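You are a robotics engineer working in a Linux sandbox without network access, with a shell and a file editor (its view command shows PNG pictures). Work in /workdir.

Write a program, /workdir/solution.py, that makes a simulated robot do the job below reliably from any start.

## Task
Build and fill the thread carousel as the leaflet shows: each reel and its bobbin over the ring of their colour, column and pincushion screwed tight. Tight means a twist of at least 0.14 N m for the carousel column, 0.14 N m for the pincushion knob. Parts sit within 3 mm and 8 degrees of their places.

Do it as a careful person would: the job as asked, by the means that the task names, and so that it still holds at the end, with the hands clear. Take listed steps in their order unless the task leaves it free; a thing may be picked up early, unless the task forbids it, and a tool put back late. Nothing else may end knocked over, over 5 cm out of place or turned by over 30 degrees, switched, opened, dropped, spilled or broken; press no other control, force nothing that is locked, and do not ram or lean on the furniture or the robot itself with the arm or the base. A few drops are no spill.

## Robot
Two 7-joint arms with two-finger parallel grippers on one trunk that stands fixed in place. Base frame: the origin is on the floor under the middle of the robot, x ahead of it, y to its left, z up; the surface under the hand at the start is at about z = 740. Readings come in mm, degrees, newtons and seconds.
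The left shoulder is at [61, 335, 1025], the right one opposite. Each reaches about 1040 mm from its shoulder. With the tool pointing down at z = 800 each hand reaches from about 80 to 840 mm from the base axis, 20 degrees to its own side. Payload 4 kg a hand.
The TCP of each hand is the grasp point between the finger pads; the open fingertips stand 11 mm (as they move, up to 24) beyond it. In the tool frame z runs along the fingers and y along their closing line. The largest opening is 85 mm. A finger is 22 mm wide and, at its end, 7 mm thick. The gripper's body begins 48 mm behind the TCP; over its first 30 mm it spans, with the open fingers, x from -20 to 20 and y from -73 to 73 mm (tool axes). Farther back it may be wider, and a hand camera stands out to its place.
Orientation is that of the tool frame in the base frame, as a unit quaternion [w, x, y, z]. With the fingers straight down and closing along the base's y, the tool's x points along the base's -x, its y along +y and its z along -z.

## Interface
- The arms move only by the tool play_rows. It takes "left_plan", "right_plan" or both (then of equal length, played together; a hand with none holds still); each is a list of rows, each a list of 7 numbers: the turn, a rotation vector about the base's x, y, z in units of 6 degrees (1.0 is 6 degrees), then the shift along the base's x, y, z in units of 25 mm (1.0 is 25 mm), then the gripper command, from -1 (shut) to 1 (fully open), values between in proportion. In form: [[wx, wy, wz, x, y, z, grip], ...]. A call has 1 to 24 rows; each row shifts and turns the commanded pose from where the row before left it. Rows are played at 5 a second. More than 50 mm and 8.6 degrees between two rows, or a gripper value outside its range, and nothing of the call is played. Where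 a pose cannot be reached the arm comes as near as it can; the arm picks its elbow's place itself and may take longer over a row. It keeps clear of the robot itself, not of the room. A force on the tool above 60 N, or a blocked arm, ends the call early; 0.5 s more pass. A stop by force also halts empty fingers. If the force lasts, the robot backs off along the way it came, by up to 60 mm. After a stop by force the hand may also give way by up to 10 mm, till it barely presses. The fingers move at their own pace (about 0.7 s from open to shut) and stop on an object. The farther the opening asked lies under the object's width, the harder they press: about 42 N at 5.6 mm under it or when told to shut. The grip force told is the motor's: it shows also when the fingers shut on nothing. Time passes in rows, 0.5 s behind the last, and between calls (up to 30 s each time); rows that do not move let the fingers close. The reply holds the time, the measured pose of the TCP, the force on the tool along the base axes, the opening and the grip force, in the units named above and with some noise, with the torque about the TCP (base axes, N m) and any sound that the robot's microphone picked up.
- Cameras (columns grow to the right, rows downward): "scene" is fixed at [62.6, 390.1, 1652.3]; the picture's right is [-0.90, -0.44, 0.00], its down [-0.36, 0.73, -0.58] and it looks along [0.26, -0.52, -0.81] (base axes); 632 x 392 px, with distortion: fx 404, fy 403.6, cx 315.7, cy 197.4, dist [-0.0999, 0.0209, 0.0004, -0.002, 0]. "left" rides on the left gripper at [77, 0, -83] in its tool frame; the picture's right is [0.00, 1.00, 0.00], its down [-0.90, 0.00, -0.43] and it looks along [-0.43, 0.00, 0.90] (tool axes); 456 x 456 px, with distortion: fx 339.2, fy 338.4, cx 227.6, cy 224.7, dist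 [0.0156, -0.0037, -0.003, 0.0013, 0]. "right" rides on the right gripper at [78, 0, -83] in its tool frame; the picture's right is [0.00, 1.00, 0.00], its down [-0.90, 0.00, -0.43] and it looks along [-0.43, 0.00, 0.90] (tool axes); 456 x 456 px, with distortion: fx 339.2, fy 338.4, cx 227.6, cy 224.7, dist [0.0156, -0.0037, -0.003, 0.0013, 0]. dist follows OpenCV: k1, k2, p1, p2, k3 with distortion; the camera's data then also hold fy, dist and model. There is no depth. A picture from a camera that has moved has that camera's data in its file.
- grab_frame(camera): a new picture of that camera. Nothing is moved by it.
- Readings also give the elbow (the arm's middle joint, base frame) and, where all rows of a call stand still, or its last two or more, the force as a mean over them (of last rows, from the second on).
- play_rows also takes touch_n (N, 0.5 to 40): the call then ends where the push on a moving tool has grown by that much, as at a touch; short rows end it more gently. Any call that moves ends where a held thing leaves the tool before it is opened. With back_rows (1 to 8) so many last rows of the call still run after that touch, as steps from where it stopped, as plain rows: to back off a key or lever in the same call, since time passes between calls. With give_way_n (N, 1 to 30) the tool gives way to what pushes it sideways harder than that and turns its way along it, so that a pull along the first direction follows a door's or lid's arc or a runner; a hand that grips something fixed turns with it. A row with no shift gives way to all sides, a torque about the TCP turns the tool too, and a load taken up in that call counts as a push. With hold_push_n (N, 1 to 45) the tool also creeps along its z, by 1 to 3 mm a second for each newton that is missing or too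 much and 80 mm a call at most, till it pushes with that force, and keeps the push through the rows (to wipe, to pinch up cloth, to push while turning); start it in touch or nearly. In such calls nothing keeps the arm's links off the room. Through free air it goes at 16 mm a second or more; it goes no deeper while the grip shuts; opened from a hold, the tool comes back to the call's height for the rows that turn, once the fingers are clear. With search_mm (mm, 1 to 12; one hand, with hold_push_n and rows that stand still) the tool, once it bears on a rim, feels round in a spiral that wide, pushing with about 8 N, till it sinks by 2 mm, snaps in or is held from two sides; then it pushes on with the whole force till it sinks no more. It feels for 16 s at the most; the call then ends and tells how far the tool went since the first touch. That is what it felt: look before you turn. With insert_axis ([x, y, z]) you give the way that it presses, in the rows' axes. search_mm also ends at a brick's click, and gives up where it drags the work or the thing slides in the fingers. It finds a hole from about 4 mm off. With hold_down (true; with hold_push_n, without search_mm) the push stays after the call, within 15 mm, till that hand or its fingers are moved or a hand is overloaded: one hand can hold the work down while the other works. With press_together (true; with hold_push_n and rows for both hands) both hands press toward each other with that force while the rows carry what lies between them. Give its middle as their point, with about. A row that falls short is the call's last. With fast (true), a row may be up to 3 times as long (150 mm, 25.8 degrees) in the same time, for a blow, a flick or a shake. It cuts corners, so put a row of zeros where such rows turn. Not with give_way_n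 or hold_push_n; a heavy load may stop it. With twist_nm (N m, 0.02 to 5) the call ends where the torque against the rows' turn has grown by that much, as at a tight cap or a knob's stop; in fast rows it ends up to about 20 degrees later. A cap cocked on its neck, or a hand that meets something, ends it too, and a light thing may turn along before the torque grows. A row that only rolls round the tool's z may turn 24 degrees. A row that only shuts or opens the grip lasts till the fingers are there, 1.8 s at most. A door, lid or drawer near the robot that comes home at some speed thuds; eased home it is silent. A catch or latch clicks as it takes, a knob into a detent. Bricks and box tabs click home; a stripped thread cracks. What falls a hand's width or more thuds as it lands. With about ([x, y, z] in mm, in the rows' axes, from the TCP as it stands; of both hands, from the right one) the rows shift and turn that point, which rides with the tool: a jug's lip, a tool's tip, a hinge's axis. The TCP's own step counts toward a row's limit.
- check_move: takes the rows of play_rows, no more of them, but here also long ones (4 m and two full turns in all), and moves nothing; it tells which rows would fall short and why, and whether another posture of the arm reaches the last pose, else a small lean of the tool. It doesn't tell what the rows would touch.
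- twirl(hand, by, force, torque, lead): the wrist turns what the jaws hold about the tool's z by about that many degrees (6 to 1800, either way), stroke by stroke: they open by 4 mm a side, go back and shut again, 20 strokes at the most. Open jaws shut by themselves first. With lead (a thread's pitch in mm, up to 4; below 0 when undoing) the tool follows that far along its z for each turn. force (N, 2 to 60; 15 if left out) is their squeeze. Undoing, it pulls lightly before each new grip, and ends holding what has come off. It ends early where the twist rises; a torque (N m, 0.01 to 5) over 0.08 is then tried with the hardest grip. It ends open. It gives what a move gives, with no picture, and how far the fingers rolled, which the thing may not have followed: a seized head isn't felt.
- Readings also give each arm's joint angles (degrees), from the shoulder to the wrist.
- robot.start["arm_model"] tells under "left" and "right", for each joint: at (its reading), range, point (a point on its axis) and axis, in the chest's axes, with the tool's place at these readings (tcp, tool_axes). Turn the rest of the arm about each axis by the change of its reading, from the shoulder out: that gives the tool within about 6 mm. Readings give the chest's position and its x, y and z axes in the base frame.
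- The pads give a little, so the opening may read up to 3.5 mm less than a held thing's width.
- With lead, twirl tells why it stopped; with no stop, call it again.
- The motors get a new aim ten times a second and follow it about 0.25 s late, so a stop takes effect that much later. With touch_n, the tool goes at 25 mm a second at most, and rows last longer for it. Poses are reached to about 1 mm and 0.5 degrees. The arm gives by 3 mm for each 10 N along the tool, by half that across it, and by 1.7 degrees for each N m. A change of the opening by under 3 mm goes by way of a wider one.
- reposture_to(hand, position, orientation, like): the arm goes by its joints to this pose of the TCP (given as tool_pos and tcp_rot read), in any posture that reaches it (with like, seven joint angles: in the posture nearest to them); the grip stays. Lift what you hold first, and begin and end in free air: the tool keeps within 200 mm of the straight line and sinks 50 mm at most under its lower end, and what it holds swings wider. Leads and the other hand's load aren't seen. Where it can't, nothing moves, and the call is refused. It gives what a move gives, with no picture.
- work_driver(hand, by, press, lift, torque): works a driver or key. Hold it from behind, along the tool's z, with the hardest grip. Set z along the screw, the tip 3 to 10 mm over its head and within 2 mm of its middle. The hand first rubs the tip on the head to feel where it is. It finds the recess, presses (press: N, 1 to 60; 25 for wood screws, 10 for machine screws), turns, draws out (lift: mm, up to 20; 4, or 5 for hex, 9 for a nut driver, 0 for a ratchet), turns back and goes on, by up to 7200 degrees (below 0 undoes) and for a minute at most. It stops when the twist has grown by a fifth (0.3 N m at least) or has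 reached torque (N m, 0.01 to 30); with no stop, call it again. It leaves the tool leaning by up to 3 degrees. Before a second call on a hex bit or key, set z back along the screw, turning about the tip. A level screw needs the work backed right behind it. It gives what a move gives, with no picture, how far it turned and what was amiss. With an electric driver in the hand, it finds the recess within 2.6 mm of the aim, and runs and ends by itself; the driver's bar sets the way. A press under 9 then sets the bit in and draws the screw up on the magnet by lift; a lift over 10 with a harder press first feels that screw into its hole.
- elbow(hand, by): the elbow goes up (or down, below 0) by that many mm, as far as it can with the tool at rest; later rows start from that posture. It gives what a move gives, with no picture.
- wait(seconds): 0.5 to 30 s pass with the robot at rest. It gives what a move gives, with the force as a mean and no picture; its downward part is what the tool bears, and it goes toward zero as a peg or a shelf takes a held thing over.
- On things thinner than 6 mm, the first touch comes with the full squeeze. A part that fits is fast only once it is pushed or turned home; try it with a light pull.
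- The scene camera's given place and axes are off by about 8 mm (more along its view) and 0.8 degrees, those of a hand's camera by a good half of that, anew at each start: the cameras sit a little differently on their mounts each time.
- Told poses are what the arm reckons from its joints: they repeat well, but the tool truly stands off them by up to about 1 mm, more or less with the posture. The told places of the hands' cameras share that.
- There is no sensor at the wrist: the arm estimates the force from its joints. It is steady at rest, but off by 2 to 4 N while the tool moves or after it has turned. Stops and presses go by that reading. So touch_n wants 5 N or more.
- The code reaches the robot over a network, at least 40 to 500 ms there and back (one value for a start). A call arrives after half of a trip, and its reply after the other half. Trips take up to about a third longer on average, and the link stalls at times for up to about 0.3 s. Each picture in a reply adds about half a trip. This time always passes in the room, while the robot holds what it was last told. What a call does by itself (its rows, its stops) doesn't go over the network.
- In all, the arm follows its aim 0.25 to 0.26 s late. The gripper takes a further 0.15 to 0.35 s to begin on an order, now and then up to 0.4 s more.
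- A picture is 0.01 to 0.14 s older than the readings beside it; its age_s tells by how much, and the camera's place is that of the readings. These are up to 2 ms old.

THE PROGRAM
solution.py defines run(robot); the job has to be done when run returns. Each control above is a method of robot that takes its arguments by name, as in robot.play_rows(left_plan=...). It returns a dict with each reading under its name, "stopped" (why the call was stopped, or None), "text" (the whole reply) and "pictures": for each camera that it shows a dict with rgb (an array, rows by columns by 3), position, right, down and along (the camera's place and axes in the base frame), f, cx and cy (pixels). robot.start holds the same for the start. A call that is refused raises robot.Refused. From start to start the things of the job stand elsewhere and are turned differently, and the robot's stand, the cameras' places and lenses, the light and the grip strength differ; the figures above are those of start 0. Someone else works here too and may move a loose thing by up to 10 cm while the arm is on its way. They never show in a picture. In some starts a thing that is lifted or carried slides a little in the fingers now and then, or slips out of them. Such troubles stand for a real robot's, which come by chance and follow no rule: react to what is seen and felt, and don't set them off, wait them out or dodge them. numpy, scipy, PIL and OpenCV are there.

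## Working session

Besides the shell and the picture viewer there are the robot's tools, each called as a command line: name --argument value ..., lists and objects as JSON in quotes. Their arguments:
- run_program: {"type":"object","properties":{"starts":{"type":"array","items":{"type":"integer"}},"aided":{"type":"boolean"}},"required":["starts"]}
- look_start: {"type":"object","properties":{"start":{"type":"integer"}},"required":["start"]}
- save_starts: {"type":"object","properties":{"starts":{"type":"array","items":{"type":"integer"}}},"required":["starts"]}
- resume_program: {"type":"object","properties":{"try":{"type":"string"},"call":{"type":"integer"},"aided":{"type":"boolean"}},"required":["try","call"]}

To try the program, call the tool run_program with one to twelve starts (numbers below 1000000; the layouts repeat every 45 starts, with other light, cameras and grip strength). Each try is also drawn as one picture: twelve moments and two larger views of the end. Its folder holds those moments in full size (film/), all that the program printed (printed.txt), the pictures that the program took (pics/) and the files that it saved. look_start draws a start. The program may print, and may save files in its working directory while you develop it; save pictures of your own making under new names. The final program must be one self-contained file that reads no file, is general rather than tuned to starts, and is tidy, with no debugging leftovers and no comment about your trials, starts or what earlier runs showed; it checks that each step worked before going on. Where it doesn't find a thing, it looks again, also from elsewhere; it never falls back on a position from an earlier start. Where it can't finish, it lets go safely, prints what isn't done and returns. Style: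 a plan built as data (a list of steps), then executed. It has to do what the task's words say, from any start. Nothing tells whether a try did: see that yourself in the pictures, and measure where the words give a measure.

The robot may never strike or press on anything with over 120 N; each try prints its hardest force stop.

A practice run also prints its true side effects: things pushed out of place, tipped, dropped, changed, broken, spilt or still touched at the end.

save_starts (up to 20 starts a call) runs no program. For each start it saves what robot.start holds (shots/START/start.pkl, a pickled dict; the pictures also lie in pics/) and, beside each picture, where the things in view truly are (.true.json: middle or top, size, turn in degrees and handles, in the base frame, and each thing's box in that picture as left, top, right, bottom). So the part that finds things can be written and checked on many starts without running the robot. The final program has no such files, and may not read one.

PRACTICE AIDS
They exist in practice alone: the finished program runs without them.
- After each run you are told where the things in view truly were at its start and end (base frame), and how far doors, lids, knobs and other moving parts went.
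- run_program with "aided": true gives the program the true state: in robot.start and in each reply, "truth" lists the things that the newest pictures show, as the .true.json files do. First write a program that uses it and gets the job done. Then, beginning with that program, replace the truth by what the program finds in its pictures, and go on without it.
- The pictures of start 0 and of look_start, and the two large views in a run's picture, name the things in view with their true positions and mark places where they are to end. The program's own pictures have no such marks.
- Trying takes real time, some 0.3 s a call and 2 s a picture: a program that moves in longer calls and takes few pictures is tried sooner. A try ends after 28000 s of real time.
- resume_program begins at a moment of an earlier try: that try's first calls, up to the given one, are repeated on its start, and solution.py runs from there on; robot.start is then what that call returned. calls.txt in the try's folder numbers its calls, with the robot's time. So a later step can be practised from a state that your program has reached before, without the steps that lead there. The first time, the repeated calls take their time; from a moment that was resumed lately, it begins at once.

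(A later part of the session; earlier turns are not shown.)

run_program --starts '[362,365,373,379,384,389,392,396,401,404]'

```text
start 362: the program ran to its end; ended at 1891 s after 839 calls; force stops 0; side effects: none; picture: runs/027_start362/film.png
truly, at the start (base frame, mm): carousel foot middle [570.0, 18.0, 774.0], turned 105.0 degrees; nylon bearing washer middle [401.0, -42.0, 742.0], turned -9.0 degrees; large carousel tier middle [473.0, 262.0, 764.0], turned -86.0 degrees; small carousel tier middle [515.0, 461.0, 756.0], turned -23.0 degrees; wooden reel peg middle [659.0, -133.0, 791.0], turned -90.0 degrees; cotton reel middle [734.0, -88.0, 767.0], turned -64.0 degrees; steel bobbin middle [582.0, -423.0, 746.0], turned -36.0 degrees; wooden reel peg middle [659.0, -193.0, 791.0], turned -90.0 degrees; cotton reel middle [719.0, 67.0, 767.0], turned 20.0 degrees; steel bobbin middle [382.0, -128.0, 746.0], turned -130.0 degrees; wooden reel peg middle [659.0, -253.0, 791.0], turned -90.0 degrees; cotton reel middle [636.0, -396.0, 767.0], turned 80.0 degrees; steel bobbin middle [630.0, 157.0, 755.0], turned 34.0 degrees; wooden reel peg middle [659.0, -313.0, 791.0], turned -90.0 degrees; cotton reel middle [502.0, -391.0, 755.0], turned -179.0 degrees; steel bobbin middle [726.0, -402.0, 746.0], turned -115.0 degrees
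truly, at the end (base frame, mm): carousel foot middle [570.0, 18.0, 774.0], turned 105.0 degrees; large carousel tier middle [571.0, 18.0, 780.0], turned -82.0 degrees; small carousel tier middle [570.0, 18.0, 886.0], turned -81.0 degrees; cotton reel middle [562.0, 79.0, 806.0], turned -138.0 degrees; steel bobbin middle [562.0, 80.0, 839.0], turned -5.0 degrees; wooden reel peg middle [633.0, 27.0, 810.0], turned -98.0 degrees; cotton reel middle [510.0, 10.0, 806.0], turned 36.0 degrees; steel bobbin middle [510.0, 10.0, 839.0], turned -130.0 degrees; wooden reel peg middle [562.0, 79.0, 810.0], turned -90.0 degrees; cotton reel middle [580.0, -44.0, 806.0], turned 157.0 degrees; steel bobbin middle [581.0, -44.0, 839.0], turned -12.0 degrees; wooden reel peg middle [510.0, 9.0, 810.0], turned -84.0 degrees; cotton reel middle [633.0, 27.0, 806.0], turned -108.0 degrees; steel bobbin middle [633.0, 27.0, 839.0], turned -115.0 degrees; china thimble middle [539.0, 13.0, 891.0], turned -169.0 degrees; china thimble middle [582.0, 49.0, 891.0], turned -168.0 degrees
washer: the washer is not where it was
washer: the washer is not to be found
washer: the washer is not to be found
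yellow bobbin: the yellow bobbin is not where it was
The carousel is built and filled.

start 365: the program ran to its end; ended at 1390 s after 587 calls; force stops 0; side effects: none; picture: runs/027_start365/film.png
truly, at the start (base frame, mm): carousel foot middle [465.0, 21.0, 774.0], turned -131.0 degrees; nylon bearing washer middle [469.0, -181.0, 751.0], turned -101.0 degrees; large carousel tier middle [317.0, 302.0, 764.0], turned -54.0 degrees; small carousel tier middle [523.0, 401.0, 764.0], turned 11.0 degrees; wooden reel peg middle [509.0, -133.0, 791.0], turned -90.0 degrees; cotton reel middle [597.0, -229.0, 767.0], turned -158.0 degrees; steel bobbin middle [278.0, -241.0, 755.0], turned -95.0 degrees; wooden reel peg middle [509.0, -193.0, 791.0], turned -90.0 degrees; steel bobbin middle [287.0, -291.0, 755.0], turned -164.0 degrees; wooden reel peg middle [509.0, -253.0, 791.0], turned -90.0 degrees; cotton reel middle [392.0, -385.0, 767.0], turned -152.0 degrees; steel bobbin middle [585.0, -140.0, 746.0], turned 74.0 degrees; wooden reel peg middle [509.0, -313.0, 791.0], turned -90.0 degrees; cotton reel middle [580.0, -350.0, 767.0], turned -57.0 degrees; steel bobbin middle [565.0, -298.0, 746.0], turned 103.0 degrees; china thimble middle [413.0, -219.0, 761.0], turned 115.0 degrees
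truly, at the end (base frame, mm): carousel foot middle [465.0, 21.0, 774.0], turned -132.0 degrees; large carousel tier middle [465.0, 22.0, 780.0], turned -51.0 degrees; small carousel tier middle [465.0, 22.0, 886.0], turned -51.0 degrees; wooden reel peg middle [505.0, -27.0, 810.0], turned -66.0 degrees; cotton reel middle [427.0, 69.0, 806.0], turned -158.0 degrees; steel bobbin middle [428.0, 69.0, 839.0], turned -94.0 degrees; wooden reel peg middle [514.0, 60.0, 810.0], turned -67.0 degrees; cotton reel middle [417.0, -17.0, 806.0], turned 31.0 degrees; wooden reel peg middle [427.0, 70.0, 810.0], turned -70.0 degrees; cotton reel middle [505.0, -27.0, 806.0], turned -108.0 degrees; steel bobbin middle [505.0, -28.0, 839.0], turned 88.0 degrees; cotton reel middle [515.0, 60.0, 806.0], turned -56.0 degrees; steel bobbin middle [515.0, 60.0, 839.0], turned 104.0 degrees; china thimble middle [495.0, 9.0, 891.0], turned -140.0 degrees; china thimble middle [460.0, 52.0, 891.0], turned -18.0 degrees; pincushion knob middle [465.0, 21.0, 919.0], turned 161.0 degrees
washer: the washer slipped out of the fingers
The carousel is built and filled.

start 373: the program ran to its end; ended at 1519 s after 610 calls; force stops 0; side effects: none; picture: runs/027_start373/film.png
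truly, at the start (base frame, mm): carousel foot middle [421.0, 162.0, 774.0], turned -104.0 degrees; nylon bearing washer middle [429.0, -95.0, 751.0], turned -123.0 degrees; large carousel tier middle [383.0, 459.0, 764.0], turned 122.0 degrees; small carousel tier middle [661.0, 527.0, 762.0], turned 74.0 degrees; wooden reel peg middle [609.0, 17.0, 791.0], turned -90.0 degrees; cotton reel middle [686.0, 70.0, 767.0], turned -89.0 degrees; steel bobbin middle [505.0, -28.0, 755.0], turned -117.0 degrees; wooden reel peg middle [609.0, -43.0, 791.0], turned -90.0 degrees; cotton reel middle [644.0, 218.0, 767.0], turned 120.0 degrees; steel bobbin middle [657.0, -215.0, 746.0], turned 47.0 degrees; wooden reel peg middle [609.0, -103.0, 791.0], turned -90.0 degrees; cotton reel middle [518.0, -285.0, 767.0], turned -162.0 degrees; cotton reel middle [624.0, -266.0, 767.0], turned -83.0 degrees; steel bobbin middle [635.0, 166.0, 746.0], turned 26.0 degrees; china thimble middle [351.0, 268.0, 749.0], turned -7.0 degrees; china thimble middle [672.0, -51.0, 752.0], turned 174.0 degrees
truly, at the end (base frame, mm): carousel foot middle [420.0, 161.0, 774.0], turned -102.0 degrees; large carousel tier middle [420.0, 160.0, 780.0], turned 128.0 degrees; small carousel tier middle [421.0, 161.0, 886.0], turned 8.0 degrees; wooden reel peg middle [382.0, 210.0, 810.0], turned -92.0 degrees; cotton reel middle [458.0, 112.0, 806.0], turned -44.0 degrees; steel bobbin middle [459.0, 111.0, 839.0], turned -116.0 degrees; wooden reel peg middle [371.0, 122.0, 810.0], turned -92.0 degrees; cotton reel middle [469.0, 198.0, 806.0], turned 122.0 degrees; steel bobbin middle [469.0, 197.0, 839.0], turned 47.0 degrees; wooden reel peg middle [458.0, 111.0, 810.0], turned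 -89.0 degrees; cotton reel middle [382.0, 210.0, 806.0], turned -144.0 degrees; steel bobbin middle [382.0, 209.0, 839.0], turned 145.0 degrees; wooden reel peg middle [469.0, 198.0, 810.0], turned -89.0 degrees; cotton reel middle [371.0, 122.0, 806.0], turned -79.0 degrees; steel bobbin middle [372.0, 122.0, 839.0], turned 42.0 degrees; china thimble middle [426.0, 128.0, 891.0], turned 164.0 degrees
The carousel is built and filled.

start 379: the program ran to its end; ended at 1707 s after 667 calls; force stops 0; side effects: none; picture: runs/027_start379/film.png
truly, at the start (base frame, mm): carousel foot middle [371.0, -31.0, 774.0], turned -78.0 degrees; nylon bearing washer middle [226.0, -239.0, 742.0], turned -14.0 degrees; large carousel tier middle [270.0, 290.0, 764.0], turned -15.0 degrees; small carousel tier middle [480.0, 337.0, 765.0], turned 47.0 degrees; wooden reel peg middle [509.0, -183.0, 791.0], turned -90.0 degrees; cotton reel middle [351.0, -306.0, 776.0], turned -108.0 degrees; steel bobbin middle [441.0, -215.0, 755.0], turned 155.0 degrees; wooden reel peg middle [509.0, -243.0, 791.0], turned -90.0 degrees; cotton reel middle [394.0, 152.0, 776.0], turned -45.0 degrees; steel bobbin middle [520.0, -83.0, 746.0], turned -8.0 degrees; wooden reel peg middle [509.0, -303.0, 791.0], turned -90.0 degrees; cotton reel middle [224.0, -164.0, 767.0], turned 178.0 degrees; steel bobbin middle [269.0, -481.0, 746.0], turned 134.0 degrees; wooden reel peg middle [509.0, -363.0, 791.0], turned -90.0 degrees; cotton reel middle [583.0, -298.0, 767.0], turned -25.0 degrees; steel bobbin middle [557.0, -144.0, 746.0], turned 53.0 degrees
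truly, at the end (base frame, mm): carousel foot middle [369.0, -30.0, 774.0], turned -80.0 degrees; large carousel tier middle [370.0, -29.0, 780.0], turned -15.0 degrees; small carousel tier middle [369.0, -30.0, 886.0], turned -16.0 degrees; wooden reel peg middle [429.0, -46.0, 810.0], turned -122.0 degrees; cotton reel middle [310.0, -13.0, 806.0], turned -80.0 degrees; steel bobbin middle [310.0, -14.0, 839.0], turned 169.0 degrees; cotton reel middle [354.0, -89.0, 806.0], turned -76.0 degrees; steel bobbin middle [355.0, -89.0, 839.0], turned -68.0 degrees; wooden reel peg middle [310.0, -13.0, 810.0], turned -45.0 degrees; cotton reel middle [430.0, -45.0, 806.0], turned 177.0 degrees; steel bobbin middle [430.0, -46.0, 839.0], turned 133.0 degrees; wooden reel peg middle [354.0, -89.0, 810.0], turned -91.0 degrees; cotton reel middle [387.0, 31.0, 806.0], turned -135.0 degrees; china thimble middle [361.0, -60.0, 891.0], turned 41.0 degrees; china thimble middle [400.0, -21.0, 891.0], turned -15.0 degrees; china thimble middle [346.0, -7.0, 891.0], turned 105.0 degrees
red peg: the peg slipped out of the fingers
blue reel: the blue reel slipped out of the fingers
The carousel is built and filled.

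start 384: the program ran to its end; ended at 1554 s after 609 calls; force stops 0; side effects: none; picture: runs/027_start384/film.png
truly, at the start (base frame, mm): carousel foot middle [563.0, -38.0, 774.0], turned -80.0 degrees; nylon bearing washer middle [411.0, -411.0, 747.0], turned -144.0 degrees; large carousel tier middle [480.0, 253.0, 764.0], turned -5.0 degrees; small carousel tier middle [646.0, 360.0, 763.0], turned 67.0 degrees; wooden reel peg middle [659.0, -183.0, 791.0], turned -90.0 degrees; cotton reel middle [585.0, -340.0, 776.0], turned -90.0 degrees; steel bobbin middle [421.0, -285.0, 755.0], turned -39.0 degrees; wooden reel peg middle [659.0, -243.0, 791.0], turned -90.0 degrees; cotton reel middle [437.0, -5.0, 767.0], turned 63.0 degrees; steel bobbin middle [712.0, -424.0, 746.0], turned 88.0 degrees; wooden reel peg middle [659.0, -303.0, 791.0], turned -90.0 degrees; cotton reel middle [495.0, -441.0, 767.0], turned 86.0 degrees; steel bobbin middle [700.0, -85.0, 746.0], turned -70.0 degrees; wooden reel peg middle [659.0, -363.0, 791.0], turned -90.0 degrees; cotton reel middle [735.0, -203.0, 767.0], turned -131.0 degrees; steel bobbin middle [737.0, -337.0, 746.0], turned 164.0 degrees
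truly, at the end (base frame, mm): carousel foot middle [564.0, -38.0, 774.0], turned -80.0 degrees; large carousel tier middle [564.0, -38.0, 780.0], turned 0.0 degrees; small carousel tier middle [564.0, -38.0, 886.0], turned -1.0 degrees; wooden reel peg middle [625.0, -39.0, 810.0], turned -102.0 degrees; cotton reel middle [503.0, -38.0, 806.0], turned -101.0 degrees; steel bobbin middle [504.0, -37.0, 839.0], turned -39.0 degrees; wooden reel peg middle [564.0, 24.0, 810.0], turned -17.0 degrees; cotton reel middle [563.0, -100.0, 806.0], turned 95.0 degrees; steel bobbin middle [563.0, -101.0, 839.0], turned 72.0 degrees; wooden reel peg middle [503.0, -38.0, 810.0], turned -87.0 degrees; cotton reel middle [626.0, -39.0, 806.0], turned 87.0 degrees; steel bobbin middle [626.0, -38.0, 839.0], turned -115.0 degrees; wooden reel peg middle [563.0, -100.0, 810.0], turned -70.0 degrees; cotton reel middle [563.0, 24.0, 806.0], turned -159.0 degrees; steel bobbin middle [563.0, 24.0, 839.0], turned 166.0 degrees; china thimble middle [564.0, -71.0, 891.0], turned 123.0 degrees
red reel: the fingers missed the red reel
red reel: the red reel is not where it was
The carousel is built and filled.

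start 389: the program ran to its end; ended at 1484 s after 626 calls; force stops 0; side effects: none; picture: runs/027_start389/film.png
truly, at the start (base frame, mm): carousel foot middle [598.0, 106.0, 774.0], turned -87.0 degrees; nylon bearing washer middle [373.0, -119.0, 742.0], turned -70.0 degrees; large carousel tier middle [464.0, 392.0, 764.0], turned -92.0 degrees; small carousel tier middle [686.0, 470.0, 764.0], turned 125.0 degrees; wooden reel peg middle [659.0, -33.0, 791.0], turned -90.0 degrees; cotton reel middle [694.0, -238.0, 776.0], turned 8.0 degrees; steel bobbin middle [470.0, 108.0, 746.0], turned -124.0 degrees; wooden reel peg middle [659.0, -93.0, 791.0], turned -90.0 degrees; cotton reel middle [429.0, -53.0, 776.0], turned 85.0 degrees; steel bobbin middle [440.0, 9.0, 751.0], turned -113.0 degrees; wooden reel peg middle [659.0, -153.0, 791.0], turned -90.0 degrees; cotton reel middle [479.0, -285.0, 767.0], turned 69.0 degrees; steel bobbin middle [574.0, -144.0, 755.0], turned 40.0 degrees; wooden reel peg middle [659.0, -213.0, 791.0], turned -90.0 degrees; cotton reel middle [379.0, 39.0, 767.0], turned 150.0 degrees; steel bobbin middle [420.0, -102.0, 755.0], turned 166.0 degrees
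truly, at the end (base frame, mm): carousel foot middle [599.0, 106.0, 774.0], turned -87.0 degrees; large carousel tier middle [599.0, 106.0, 780.0], turned -92.0 degrees; small carousel tier middle [599.0, 106.0, 886.0], turned 148.0 degrees; cotton reel middle [601.0, 168.0, 806.0], turned -7.0 degrees; steel bobbin middle [601.0, 167.0, 839.0], turned -110.0 degrees; wooden reel peg middle [661.0, 104.0, 810.0], turned -62.0 degrees; cotton reel middle [538.0, 108.0, 806.0], turned 114.0 degrees; steel bobbin middle [537.0, 108.0, 839.0], turned -139.0 degrees; wooden reel peg middle [601.0, 168.0, 810.0], turned -92.0 degrees; cotton reel middle [597.0, 44.0, 806.0], turned 113.0 degrees; steel bobbin middle [598.0, 44.0, 839.0], turned 38.0 degrees; wooden reel peg middle [537.0, 108.0, 810.0], turned -84.0 degrees; cotton reel middle [662.0, 105.0, 806.0], turned 178.0 degrees; steel bobbin middle [662.0, 104.0, 839.0], turned -165.0 degrees; china thimble middle [616.0, 134.0, 891.0], turned -10.0 degrees; china thimble middle [567.0, 107.0, 891.0], turned 33.0 degrees
green reel: the green reel is not where it was
The carousel is built and filled.

start 392: the program ran to its end; ended at 1730 s after 726 calls; force stops 0; side effects: none; picture: runs/027_start392/film.png
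truly, at the start (base frame, mm): carousel foot middle [532.0, 72.0, 774.0], turned -90.0 degrees; nylon bearing washer middle [378.0, 136.0, 742.0], turned 60.0 degrees; large carousel tier middle [456.0, 327.0, 764.0], turned -91.0 degrees; small carousel tier middle [697.0, 350.0, 761.0], turned -38.0 degrees; wooden reel peg middle [609.0, -83.0, 791.0], turned -90.0 degrees; cotton reel middle [443.0, -377.0, 767.0], turned -2.0 degrees; steel bobbin middle [548.0, 193.0, 751.0], turned 169.0 degrees; wooden reel peg middle [609.0, -143.0, 791.0], turned -90.0 degrees; cotton reel middle [644.0, 146.0, 767.0], turned 51.0 degrees; steel bobbin middle [569.0, -123.0, 755.0], turned -176.0 degrees; wooden reel peg middle [609.0, -203.0, 791.0], turned -90.0 degrees; cotton reel middle [515.0, -90.0, 776.0], turned 156.0 degrees; steel bobbin middle [667.0, -220.0, 746.0], turned 106.0 degrees; wooden reel peg middle [609.0, -263.0, 791.0], turned -90.0 degrees; cotton reel middle [418.0, 9.0, 767.0], turned 163.0 degrees; steel bobbin middle [683.0, -162.0, 746.0], turned 106.0 degrees
truly, at the end (base frame, mm): large carousel tier middle [539.0, 71.0, 780.0], turned -95.0 degrees; small carousel tier middle [538.0, 71.0, 886.0], turned -95.0 degrees; cotton reel middle [543.0, 133.0, 806.0], turned 9.0 degrees; steel bobbin middle [543.0, 134.0, 839.0], turned 152.0 degrees; wooden reel peg middle [600.0, 66.0, 810.0], turned -100.0 degrees; cotton reel middle [477.0, 77.0, 806.0], turned 29.0 degrees; steel bobbin middle [477.0, 76.0, 839.0], turned -178.0 degrees; wooden reel peg middle [543.0, 133.0, 810.0], turned -94.0 degrees; wooden reel peg middle [477.0, 76.0, 810.0], turned -105.0 degrees; cotton reel middle [599.0, 66.0, 806.0], turned -171.0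 degrees; steel bobbin middle [599.0, 66.0, 839.0], turned 99.0 degrees; china thimble middle [507.0, 73.0, 891.0], turned -23.0 degrees; china thimble middle [557.0, 97.0, 891.0], turned -78.0 degrees; china thimble middle [552.0, 41.0, 891.0], turned -156.0 degrees; pincushion knob middle [538.0, 71.0, 919.0], turned 38.0 degrees; tier board middle [511.0, 326.0, 744.0], turned -91.0 degrees
yellow reel: the yellow reel is not where it was
knob: the knob came off
knob: the knob does not come up
knob: the knob does not come up
knob: the knob does not come up
knob: the knob does not come up
knob: the knob does not come up
knob: the knob does not come up
The carousel is built and filled.

start 396: the program ran to its end; ended at 1462 s after 668 calls; force stops 0; side effects: tc bobbin yellow on the floor; picture: runs/027_start396/film.png
truly, at the start (base frame, mm): carousel foot middle [432.0, 22.0, 774.0], turned -90.0 degrees; nylon bearing washer middle [576.0, -346.0, 742.0], turned 7.0 degrees; large carousel tier middle [290.0, 225.0, 764.0], turned -62.0 degrees; small carousel tier middle [531.0, 369.0, 765.0], turned 85.0 degrees; wooden reel peg middle [509.0, -133.0, 791.0], turned -90.0 degrees; cotton reel middle [293.0, -59.0, 755.0], turned 180.0 degrees; steel bobbin middle [235.0, 39.0, 746.0], turned -116.0 degrees; wooden reel peg middle [509.0, -193.0, 791.0], turned -90.0 degrees; cotton reel middle [453.0, -105.0, 776.0], turned -37.0 degrees; steel bobbin middle [389.0, -162.0, 755.0], turned 107.0 degrees; wooden reel peg middle [509.0, -253.0, 791.0], turned -90.0 degrees; cotton reel middle [413.0, -276.0, 776.0], turned -136.0 degrees; steel bobbin middle [295.0, 85.0, 746.0], turned 157.0 degrees; wooden reel peg middle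 [509.0, -313.0, 791.0], turned -90.0 degrees; cotton reel middle [577.0, -394.0, 767.0], turned 90.0 degrees; steel bobbin middle [609.0, -51.0, 746.0], turned -60.0 degrees
truly, at the end (base frame, mm): large carousel tier middle [432.0, 21.0, 780.0], turned -59.0 degrees; small carousel tier middle [531.0, 369.0, 765.0], turned 85.0 degrees; cotton reel middle [485.0, 54.0, 806.0], turned 105.0 degrees; steel bobbin middle [485.0, 53.0, 839.0], turned -15.0 degrees; china thimble middle [472.0, -443.0, 752.0], turned -1.0 degrees; pincushion knob middle [459.0, 125.0, 759.0], turned -90.0 degrees; black bobbin basket middle [422.0, -656.0, 747.0], turned -90.0 degrees; yellow buttonhole cam middle [507.0, -648.0, 747.0], turned -90.0 degrees; plastic bobbin middle [422.0, -721.0, 746.0], turned -90.0 degrees; tier board middle [397.0, 267.0, 744.0], turned -90.0 degrees; silk reel middle [507.0, -718.0, 767.0], turned -90.0 degrees; long spool spindle middle [582.0, -669.0, 793.0], turned -90.0 degrees; reel board middle [396.0, -223.0, 752.0], turned -90.0 degrees; smoked well cover middle [422.0, -805.0, 745.0], turned -90.0 degrees; reel cap middle [507.0, -778.0, 747.0], turned -90.0 degrees; red felt washer middle [582.0, -733.0, 756.0], turned -90.0 degrees
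yellow bobbin: the fingers missed the yellow bobbin
yellow bobbin: there is no way to take the yellow bobbin
yellow bobbin: the yellow bobbin is not where it was
yellow bobbin: the yellow bobbin is not where it was
yellow bobbin: the yellow bobbin is not where it was
Stopped: the yellow bobbin could not be fitted.
Not done: yellow bobbin, small tier, knob, first thimble, second thimble, third thimble

start 401: the program ran to its end; ended at 1574 s after 696 calls; force stops 0; side effects: none; picture: runs/027_start401/film.png
truly, at the start (base frame, mm): carousel foot middle [591.0, 42.0, 774.0], turned -91.0 degrees; nylon bearing washer middle [756.0, -220.0, 742.0], turned 116.0 degrees; large carousel tier middle [460.0, 261.0, 764.0], turned -69.0 degrees; small carousel tier middle [689.0, 422.0, 761.0], turned -10.0 degrees; wooden reel peg middle [659.0, -133.0, 791.0], turned -90.0 degrees; cotton reel middle [495.0, -295.0, 776.0], turned 9.0 degrees; steel bobbin middle [414.0, -299.0, 755.0], turned -145.0 degrees; wooden reel peg middle [659.0, -193.0, 791.0], turned -90.0 degrees; cotton reel middle [624.0, -176.0, 776.0], turned 105.0 degrees; steel bobbin middle [601.0, -381.0, 746.0], turned -31.0 degrees; wooden reel peg middle [659.0, -253.0, 791.0], turned -90.0 degrees; cotton reel middle [623.0, -69.0, 755.0], turned 174.0 degrees; steel bobbin middle [757.0, -148.0, 746.0], turned -19.0 degrees; wooden reel peg middle [659.0, -313.0, 791.0], turned -90.0 degrees; cotton reel middle [392.0, -59.0, 767.0], turned -167.0 degrees; steel bobbin middle [412.0, -129.0, 755.0], turned -29.0 degrees
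truly, at the end (base frame, mm): carousel foot middle [591.0, 43.0, 774.0], turned -94.0 degrees; large carousel tier middle [591.0, 43.0, 780.0], turned -71.0 degrees; small carousel tier middle [591.0, 43.0, 886.0], turned -69.0 degrees; wooden reel peg middle [612.0, -15.0, 810.0], turned -88.0 degrees; cotton reel middle [571.0, 101.0, 806.0], turned -83.0 degrees; steel bobbin middle [571.0, 102.0, 839.0], turned -147.0 degrees; wooden reel peg middle [650.0, 63.0, 810.0], turned -80.0 degrees; cotton reel middle [533.0, 22.0, 806.0], turned 80.0 degrees; steel bobbin middle [534.0, 22.0, 839.0], turned -32.0 degrees; wooden reel peg middle [571.0, 102.0, 810.0], turned -91.0 degrees; cotton reel middle [613.0, -15.0, 806.0], turned -163.0 degrees; steel bobbin middle [613.0, -14.0, 839.0], turned 5.0 degrees; wooden reel peg middle [533.0, 22.0, 810.0], turned -88.0 degrees; cotton reel middle [651.0, 63.0, 806.0], turned 159.0 degrees; steel bobbin middle [651.0, 64.0, 839.0], turned 12.0 degrees; china thimble middle [562.0, 32.0, 891.0], turned 171.0 degrees
yellow reel: the fingers missed the yellow reel
yellow reel: the yellow reel is not where it was
The carousel is built and filled.

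start 404: the program ran to its end; ended at 1593 s after 628 calls; force stops 0; side effects: none; picture: runs/027_start404/film.png
truly, at the start (base frame, mm): carousel foot middle [533.0, 73.0, 774.0], turned -136.0 degrees; nylon bearing washer middle [704.0, -188.0, 749.0], turned -172.0 degrees; large carousel tier middle [457.0, 370.0, 764.0], turned -143.0 degrees; small carousel tier middle [646.0, 426.0, 765.0], turned 77.0 degrees; wooden reel peg middle [659.0, -83.0, 791.0], turned -90.0 degrees; cotton reel middle [431.0, -339.0, 767.0], turned 151.0 degrees; steel bobbin middle [638.0, -381.0, 746.0], turned 96.0 degrees; wooden reel peg middle [659.0, -143.0, 791.0], turned -90.0 degrees; cotton reel middle [729.0, 72.0, 767.0], turned 139.0 degrees; steel bobbin middle [585.0, -352.0, 746.0], turned -155.0 degrees; wooden reel peg middle [659.0, -203.0, 791.0], turned -90.0 degrees; cotton reel middle [373.0, -218.0, 767.0], turned -165.0 degrees; steel bobbin middle [385.0, 83.0, 746.0], turned -101.0 degrees; wooden reel peg middle [659.0, -263.0, 791.0], turned -90.0 degrees; cotton reel middle [362.0, -25.0, 767.0], turned -143.0 degrees; steel bobbin middle [496.0, -398.0, 746.0], turned -150.0 degrees
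truly, at the end (base frame, mm): carousel foot middle [532.0, 75.0, 774.0], turned -141.0 degrees; large carousel tier middle [532.0, 74.0, 780.0], turned -157.0 degrees; small carousel tier middle [532.0, 75.0, 886.0], turned 87.0 degrees; wooden reel peg middle [475.0, 50.0, 810.0], turned -86.0 degrees; cotton reel middle [589.0, 100.0, 806.0], turned 87.0 degrees; steel bobbin middle [589.0, 98.0, 839.0], turned 89.0 degrees; wooden reel peg middle [557.0, 17.0, 810.0], turned -90.0 degrees; cotton reel middle [507.0, 131.0, 806.0], turned 152.0 degrees; steel bobbin middle [508.0, 131.0, 839.0], turned -164.0 degrees; wooden reel peg middle [589.0, 99.0, 810.0], turned -91.0 degrees; cotton reel middle [475.0, 51.0, 806.0], turned -167.0 degrees; steel bobbin middle [475.0, 50.0, 839.0], turned -104.0 degrees; wooden reel peg middle [508.0, 131.0, 810.0], turned -97.0 degrees; cotton reel middle [557.0, 18.0, 806.0], turned -160.0 degrees; steel bobbin middle [557.0, 18.0, 839.0], turned -139.0 degrees; china thimble middle [516.0, 48.0, 891.0], turned -39.0 degrees
The carousel is built and filled.
```

View /workdir/runs/027_start396/film.png

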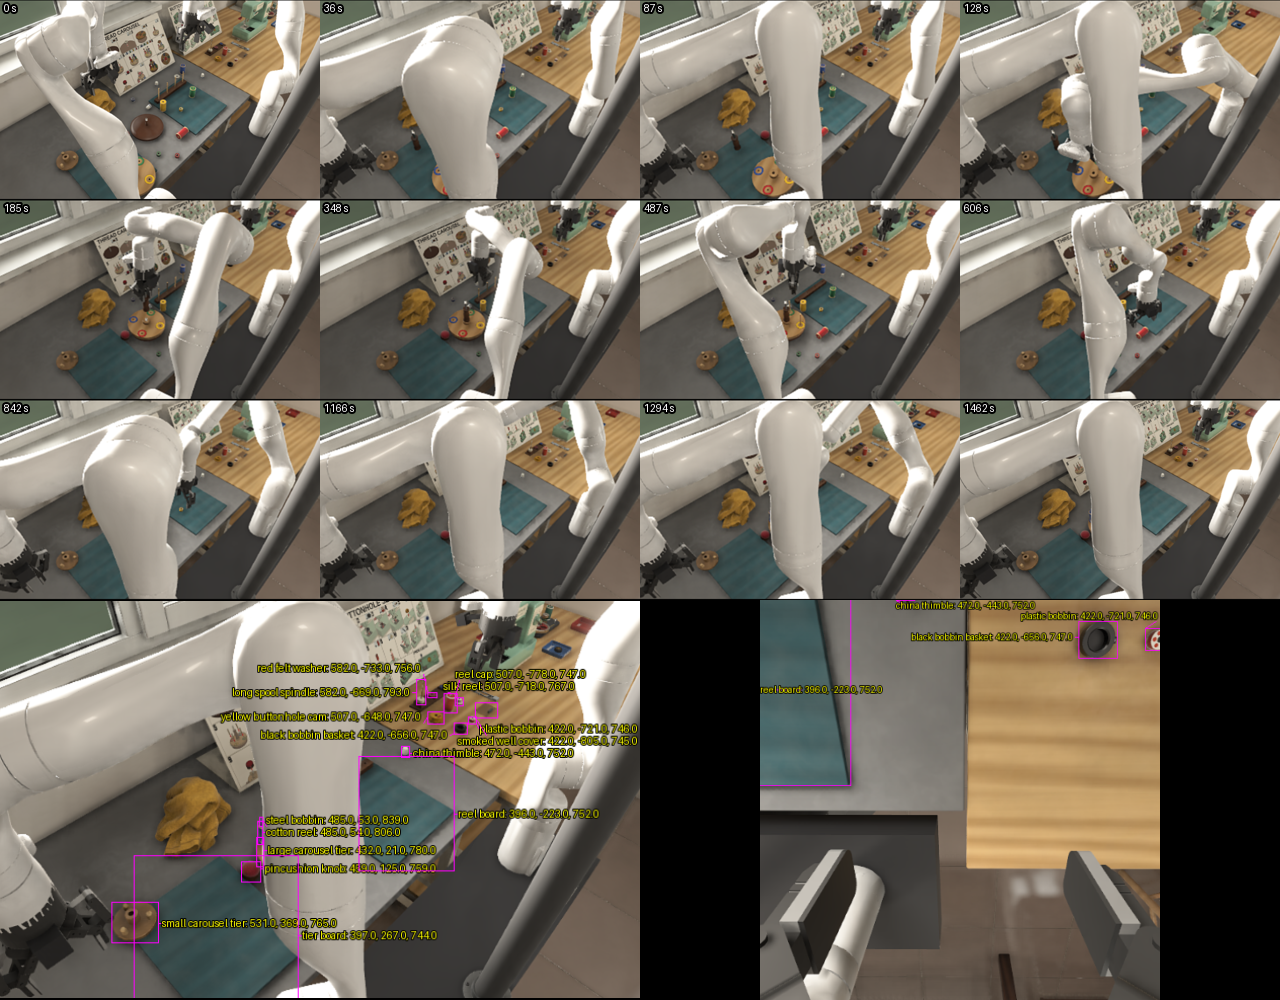

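```bash
cd /workdir; cp solution.py tmp/solution_027.py; cp -r src tmp/src_027; ls runs/027_start396 runs/027_start396/film; ls runs/027_start396/pics | wc -l; ls runs/027_start396/pics | tail -5; head -5 runs/027_start396/calls.txt | cut -c1-300; cat tmp/hooks.py; cat tmp/v.py
```

```text
runs/027_start396:
calls.txt
film
film.png
pics
printed.txt
solution.py

runs/027_start396/film:
00_0s.png
01_36s.png
02_87s.png
03_128s.png
04_185s.png
05_348s.png
06_487s.png
07_606s.png
08_842s.png
09_1166s.png
10_1294s.png
11_1462s.png
372
710_left.png
715_right.json
715_right.png
718_right.json
718_right.png
1 6.2 s reposture_to
2 12.4 s reposture_to
3 13.9 s play_rows
4 14.0 s grab_frame
5 16.9 s play_rows


# ======== development hooks
import pickle, time, traceback, re, base64, zlib
np.set_printoptions(suppress=True, linewidth=200, precision=1)
_LOG = open('log.txt', 'w')
def log(*a): print(*a, file=_LOG, flush=True)
def _f(x):
    if isinstance(x, Thing): return f'<{x} {x.t} tilt {x.tilt:.1f} s {x.score:.2f}>'
    if isinstance(x, Transfer): return f'[{x.arm.hand} cost {x.cost:.1f} pick {x.pick.pose} {x.pick.cost:.1f} place {x.place.pose} {x.place.cost:.1f}]'
    if isinstance(x, Step): return x.name
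    if isinstance(x, Arm): return x.hand
    if isinstance(x, View): return f'v{x.n}'
    if isinstance(x, (list, tuple)): return '(' + ', '.join(map(_f, x)) + ')'
    return str(x)
class _Spy:
    def __init__(s, r): s.r = r; s.start = r.start; s.Refused = r.Refused; s.n = 0; s.job = None; s.t = 0
    def __getattr__(s, name):
        def call(**kw):
            r = getattr(s.r, name)(**kw); s.n += 1
            h = kw.get('hand') or kw.get('camera') or ('left' if 'left_plan' in kw else 'right')
            opt = {k: v for k, v in kw.items() if 'plan' not in k and k not in ('hand', 'like', 'orientation', 'position')}
            extra = [x for x in r['text'].split('\n') if not x.startswith(('left_', 'right_', 'chest', 'time_s', 'truth', 'every row', 'stopped')) and 'allow a turn' not in x]
            if name == 'grab_frame':
                s.pic = r['pictures'][h]; s.truth = r.get('truth'); return r
            if name == 'check_move':
                if extra: log('    #%d check' % s.n, extra)
                return r
            s.t = r['time_s']
            log('    #%d %.0fs %s %s %s n%d' % (s.n, r['time_s'], name[:5], h[0], opt or '', len(kw.get(h + '_plan', []))), r[h + '_tool_pos'], 'F', r[h + '_force'], 'Tz', r[h + '_ft_torque'][2], 'g', r[h + '_finger_gap'], r[h + '_grasp_force'], (r['stopped'] or '').replace('the force on the tool changed by as much as was asked','TOUCH')[:110].split('; the comm')[0], extra or '')
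            return r
        return call
def _state(job):
    b = job.bench; T = b.things
    return dict(mats=[(t.kind, t.colour, t.R, t.t) for t in b.mats], things=[(t.kind, t.colour, t.R, t.t) for t in T], leaflet=b.leaflet,
                foreign=b.foreign, mounds=b.mounds.round().astype(np.int16), mounted={k: T.index(t) for k, t in job.mounted.items() if t in T},
                cams=[a.camera for a in job.arms], loads=[a.load and (a.load.kind, a.load.colour, a.load.R, a.load.t) for a in job.arms])
def _restore(job, d):
    b = job.bench; b.mats = [Thing(*t) for t in d['mats']]; b.things = [Thing(*t) for t in d['things']]; b.leaflet = d['leaflet']
    b.foreign = d['foreign']; b.mounds = d['mounds'] * 1.0; job.mounted = {k: b.things[i] for k, i in d['mounted'].items()}
    for a, c in zip(job.arms, d['cams']): a.camera = c
_look = Arm.look
def _look2(arm):
    v = _look(arm); spy = arm.robot; v.n = spy.n; st = _state(spy.job); st.pop('foreign'); st.pop('mounds')
    pickle.dump(dict(pictures={arm.hand: spy.pic}, truth=spy.truth or [], last={arm.hand + '_tool_pos': arm.t, arm.hand + '_finger_gap': arm.gap}, state=st), open(f'{spy.n}.pkl', 'wb'))
    return v
Arm.look = _look2
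_follow = Arm.follow
def _follow2(arm, way):
    _follow(arm, way)
Arm.follow = _follow2
def _wrap(name, after=None, Job=Job):
    f = getattr(Job, name)
    def g(job, *a, **k):
        t0 = time.process_time()
        try: r = f(job, *a, **k)
        except Exception as e:
            log('  !', name, _f(a), repr(e)); raise
        log('  ' + name, _f(a), '->', _f(r), after(job, *a) if after else '', 'cpu %.1f' % (time.process_time() - t0)); return r
    setattr(Job, name, g)
_wrap('update', lambda j, t, *a: _tr(j.robot, t))
_wrap('is_seated', lambda j, a, t, s: _tr(j.robot, t))
_wrap('gauge', lambda j, a, s: _f(a.load))
for _n in ('choose', 'search', 'screw', 'recover', 'find_carousel', 'best_match'): _wrap(_n)
_thr = Job.threaded
def _thr2(job, thing, step, views, highest):
    r = _thr(job, thing, step, views, highest)
    if highest == 0: log('  review', step.name, _f(r), _f(views))
    return r
Job.threaded = _thr2
def _tr(spy, t):
    key = {'large tier': 'large', 'small tier': 'small', 'reel': 'cotton reel', 'bobbin': 'steel bobbin'}.get(t.kind, t.kind)
    c = [x for x in spy.truth or [] if key in x['name'] and 'centre' in x and norm(np.array(x['centre']) - t.middle) < 25]
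    return ' ERR %s tilt %.0f/%s' % ((t.middle - c[0]['centre']).round(1), t.tilt, c[0]['tilt']) if c else ''
_wrap('catch_thread')
_wrap('grip', lambda j, t, tr: _f(tr.arm.load))
_wrap('check_load', lambda a, v: _f(a.load) + str(a.load.axis * 57.3) + _tr(a.robot, a.carried), Arm)
_wrap('follow_carousel', lambda j, v, s, *c: _f(j.mounted[s.base]) + str(j.mounted[s.base].axis[:2] * 57.3) + ' spin %.1f' % bearing(j.mounted.get('large tier', j.mounted['foot']).R[:, 0]))
_wrap('insert', lambda j, a, s, aim: 'off %s' % (a.carried.t - j.seat(s).t))
_carry = Job.carry_out
def _carry2(job, step, thing):
    if step.name in job.mounted and RESUME and step.name in RESUME['mounted']: return True
    if STOP and step.name == STOP: raise SystemExit
    log(f'== {step.name} after call {job.robot.n} at {job.robot.t:.0f}s'); pickle.dump(_state(job), open(f'state_{job.robot.n}.pk', 'wb'))
    return _carry(job, step, thing)
Job.carry_out = _carry2
_survey = Job.survey
def _survey2(job):
    job.robot.job = job
    if RESUME:
        _restore(job, RESUME)
        for a in job.arms: a.opening = WIDE if a.gap > 84 else a.gap
    else: _survey(job)
    for t in job.bench.things: log(_f(t))
Job.survey = _survey2
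_run = run
def run(robot):
    try: _run(_Spy(robot))
    except SystemExit: pass
    except Exception:
        log(traceback.format_exc()); print(traceback.format_exc()[-300:])
"""v.py rundir n[:half[:cx:cy]] ... : pictures with the state's outlines (state of the NEXT picture if n is followed by +)"""
exec(open('/workdir/tmp/dev.py').read())
def loadpic(d,n):
    r=pickle.load(open(f'{d}/{n}.pkl','rb')); (h,p),=r['pictures'].items(); st=r['state']; k=int(h=='left')
    v=View(p,r['last'][h+'_tool_pos'],r['last'][h+'_finger_gap']); v.hand=h; v.n=n; v.truth=r['truth']
    if st['cams'][k]: v.mount(st['cams'][k][0]); v.read_colours(st['cams'][k][1])
    v.things=[Thing(*t) for t in st['things']]; v.mounted={a:v.things[i] for a,i in st['mounted'].items()}; v.mats=[Thing(*t) for t in st['mats']]
    v.load=st['loads'][k] and Thing(*st['loads'][k]).placed_by(v.tool_R,v.tool_t); return v
def draw(v,things,half=228,c=(228,228),size=456):
    k=size/2/half; c=np.array(c,float)
    im=cv2.warpAffine(v.rgb[:,:,::-1].astype(np.uint8),np.array([[k,0,(half-c[0])*k],[0,k,(half-c[1])*k]]),(size,size),flags=cv2.INTER_CUBIC)
    for t in things:
        for u in outline(t,v,[o for o in things+v.things if norm(o.t-t.t)>8]).pixels: cv2.circle(im,tuple(np.round((u-c+half)*k).astype(int)),0,(255,0,255),-1)
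    cv2.putText(im,str(v.n),(2,14),0,.5,(0,255,255)); return im
if __name__=='__main__' and sys.argv[0].endswith('/v.py'):
    ims=[]
    for a in sys.argv[2:]:
        bare=a.endswith('b'); a=[int(x) for x in a.rstrip('b').split(':')]; v=loadpic(sys.argv[1],a[0])
        ims.append(draw(v,[] if bare else v.things+[v.load]*bool(v.load),*(a[1:2]),*([a[2:]] if a[2:] else [])))
    sheet(ims,min(3,len(ims)))
```

```bash
cd /workdir; cat runs/027_start396/printed.txt; ls runs/027_start396/pics | grep png | tr '\n' ' ' | tail -c 1500; echo; cat runs/027_start396/pics/715_right.json | head -c 900; echo; sed -n '470,668p' runs/027_start396/calls.txt | awk '{printf "%s:%s:%s ", $1,$2,substr($4,1,4)}'
```

```text
yellow bobbin: the fingers missed the yellow bobbin
yellow bobbin: there is no way to take the yellow bobbin
yellow bobbin: the yellow bobbin is not where it was
yellow bobbin: the yellow bobbin is not where it was
yellow bobbin: the yellow bobbin is not where it was
Stopped: the yellow bobbin could not be fitted.
Not done: yellow bobbin, small tier, knob, first thimble, second thimble, third thimble
ight.png 357_right.png 360_right.png 368_right.png 371_right.png 377_right.png 381_right.png 384_right.png 392_right.png 395_right.png 400_right.png 407_left.png 410_left.png 418_left.png 421_left.png 426_left.png 431_left.png 434_left.png 442_left.png 445_left.png 450_left.png 456_right.png 460_right.png 468_right.png 471_right.png 477_right.png 483_left.png 487_left.png 490_left.png 496_right.png 499_right.png 513_right.png 516_right.png 520_right.png 522_right.png 524_right.png 527_right.png 529_right.png 531_right.png 533_right.png 535_right.png 538_left.png 540_left.png 542_left.png 544_left.png 546_left.png 548_left.png 550_left.png 552_left.png 557_right.png 560_right.png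 564_right.png 566_right.png 568_right.png 570_right.png 572_right.png 574_right.png 576_right.png 578_right.png 581_left.png 584_left.png 586_left.png 588_left.png 590_left.png 592_left.png 594_left.png 596_left.png 600_right.png 606_right.png 609_right.png 614_left.png 617_left.png 621_right.png 623_right.png 625_right.png 628_right.png 630_right.png 632_right.png 634_right.png 636_right.png 639_left.png 641_left.png 643_left.png 645_left.png 647_left.png 649_left.png 651_left.png 653_left.png 658_right.png 663_right.png 666_right.png 671_left.png 674_left.png 679_right.png 681_right.png 683_right.png 685_right.png 687_right.png 689_right.png 691_right.png 693_right.png 696_left.png 698_left.png 700_left.png 702_left.png 704_left.png 706_left.png 708_left.png 710_left.png 715_right.png 718_right.png 
{"position": [641.6, 223.3, 940.8], "right": [0.6881, -0.7256, 0.0015], "down": [-0.7045, -0.6676, 0.2409], "along": [-0.1738, -0.1668, -0.9706], "f": 339.2, "cx": 227.6, "cy": 224.7, "fy": 338.4, "dist": [0.0156, -0.0037, -0.003, 0.0013, 0], "model": "radial", "age_s": 0.045}
470:946.6:chec 471:951.9:play 472:952.0:grab 473:979.2:play 474:982.0:repo 475:983.4:play 476:983.6:grab 477:985.9:play 478:986.1:grab 479:987.7:play 480:987.8:grab 481:990.1:play 482:990.2:grab 483:992.0:play 484:992.1:grab 485:994.4:play 486:994.5:grab 487:996.0:play 488:996.1:grab 489:998.4:play 490:998.5:grab 491:1000.7:play 492:1002.2:play 493:1002.3:grab 494:1004.6:play 495:1004.8:grab 496:1006.4:play 497:1006.6:grab 498:1008.9:play 499:1009.1:grab 500:1010.7:play 501:1010.8:grab 502:1013.2:play 503:1013.3:grab 504:1014.7:play 505:1014.9:grab 506:1017.1:play 507:1017.2:grab 508:1019.4:play 509:1049.6:chec 510:1052.8:play 511:1052.9:grab 512:1053.2:chec 513:1058.5:play 514:1058.6:grab 515:1076.7:play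 516:1082.0:repo 517:1083.6:play 518:1083.8:grab 519:1086.0:play 520:1086.1:grab 521:1087.7:play 522:1087.8:grab 523:1090.0:play 524:1090.1:grab 525:1091.9:play 526:1092.0:grab 527:1094.2:play 528:1094.4:grab 529:1095.8:play 530:1095.9:grab 531:1098.1:play 532:1098.3:grab 533:1100.5:play 534:1102.5:play 535:1102.6:grab 536:1104.9:play 537:1105.1:grab 538:1106.8:play 539:1106.9:grab 540:1109.9:play 541:1110.0:grab 542:1112.4:play 543:1112.5:grab 544:1114.7:play 545:1114.8:grab 546:1117.0:play 547:1117.2:grab 548:1119.3:play 549:1119.5:grab 550:1121.5:play 551:1147.3:chec 552:1151.7:play 553:1151.9:grab 554:1157.0:play 555:1162.4:repo 556:1162.5:chec 557:1165.7:play 558:1165.8:grab 559:1166.1:chec 560:1171.4:play 561:1171.5:grab 562:1175.1:play 563:1176.2:repo 564:1176.3:chec 565:1181.1:play 566:1181.3:grab 567:1181.6:chec 568:1186.1:play 569:1186.2:grab 570:1213.8:play 571:1220.0:repo 572:1221.5:play 573:1221.6:grab 574:1223.8:play 575:1224.0:grab 576:1225.6:play 577:1225.7:grab 578:1228.0:play 579:1228.2:grab 580:1230.2:play 581:1230.3:grab 582:1232.5:play 583:1232.6:grab 584:1234.0:play 585:1234.2:grab 586:1236.6:play 587:1236.8:grab 588:1239.0:play 589:1240.8:play 590:1240.9:grab 591:1243.2:play 592:1243.4:grab 593:1245.1:play 594:1245.2:grab 595:1247.5:play 596:1247.7:grab 597:1249.6:play 598:1249.7:grab 599:1252.7:play 600:1252.8:grab 601:1255.0:play 602:1255.1:grab 603:1257.3:play 604:1257.5:grab 605:1259.5:play 606:1289.6:chec 607:1294.2:play 608:1294.4:grab 609:1299.8:play 610:1303.7:repo 611:1303.8:chec 612:1307.8:play 613:1307.9:grab 614:1308.3:chec 615:1313.5:play 616:1313.6:grab 617:1318.7:play 618:1321.5:repo 619:1321.8:chec 620:1325.8:play 621:1325.9:grab 622:1326.2:chec 623:1331.1:play 624:1331.2:grab 625:1359.7:play 626:1365.0:repo 627:1367.3:play 628:1367.4:grab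 629:1369.6:play 630:1369.8:grab 631:1372.1:play 632:1372.3:grab 633:1375.2:play 634:1375.3:grab 635:1377.7:play 636:1377.8:grab 637:1380.8:play 638:1380.9:grab 639:1383.1:play 640:1383.2:grab 641:1385.4:play 642:1385.6:grab 643:1387.8:play 644:1389.2:play 645:1389.3:grab 646:1391.6:play 647:1391.7:grab 648:1393.4:play 649:1393.6:grab 650:1395.8:play 651:1395.9:grab 652:1397.7:play 653:1397.8:grab 654:1400.0:play 655:1400.1:grab 656:1401.5:play 657:1401.7:grab 658:1404.1:play 659:1404.2:grab 660:1406.5:play 661:1436.6:chec 662:1441.0:play 663:1441.2:grab 664:1443.5:chec 665:1447.6:play 666:1447.7:grab 667:1457.3:play 668:1461.6:repo 
```

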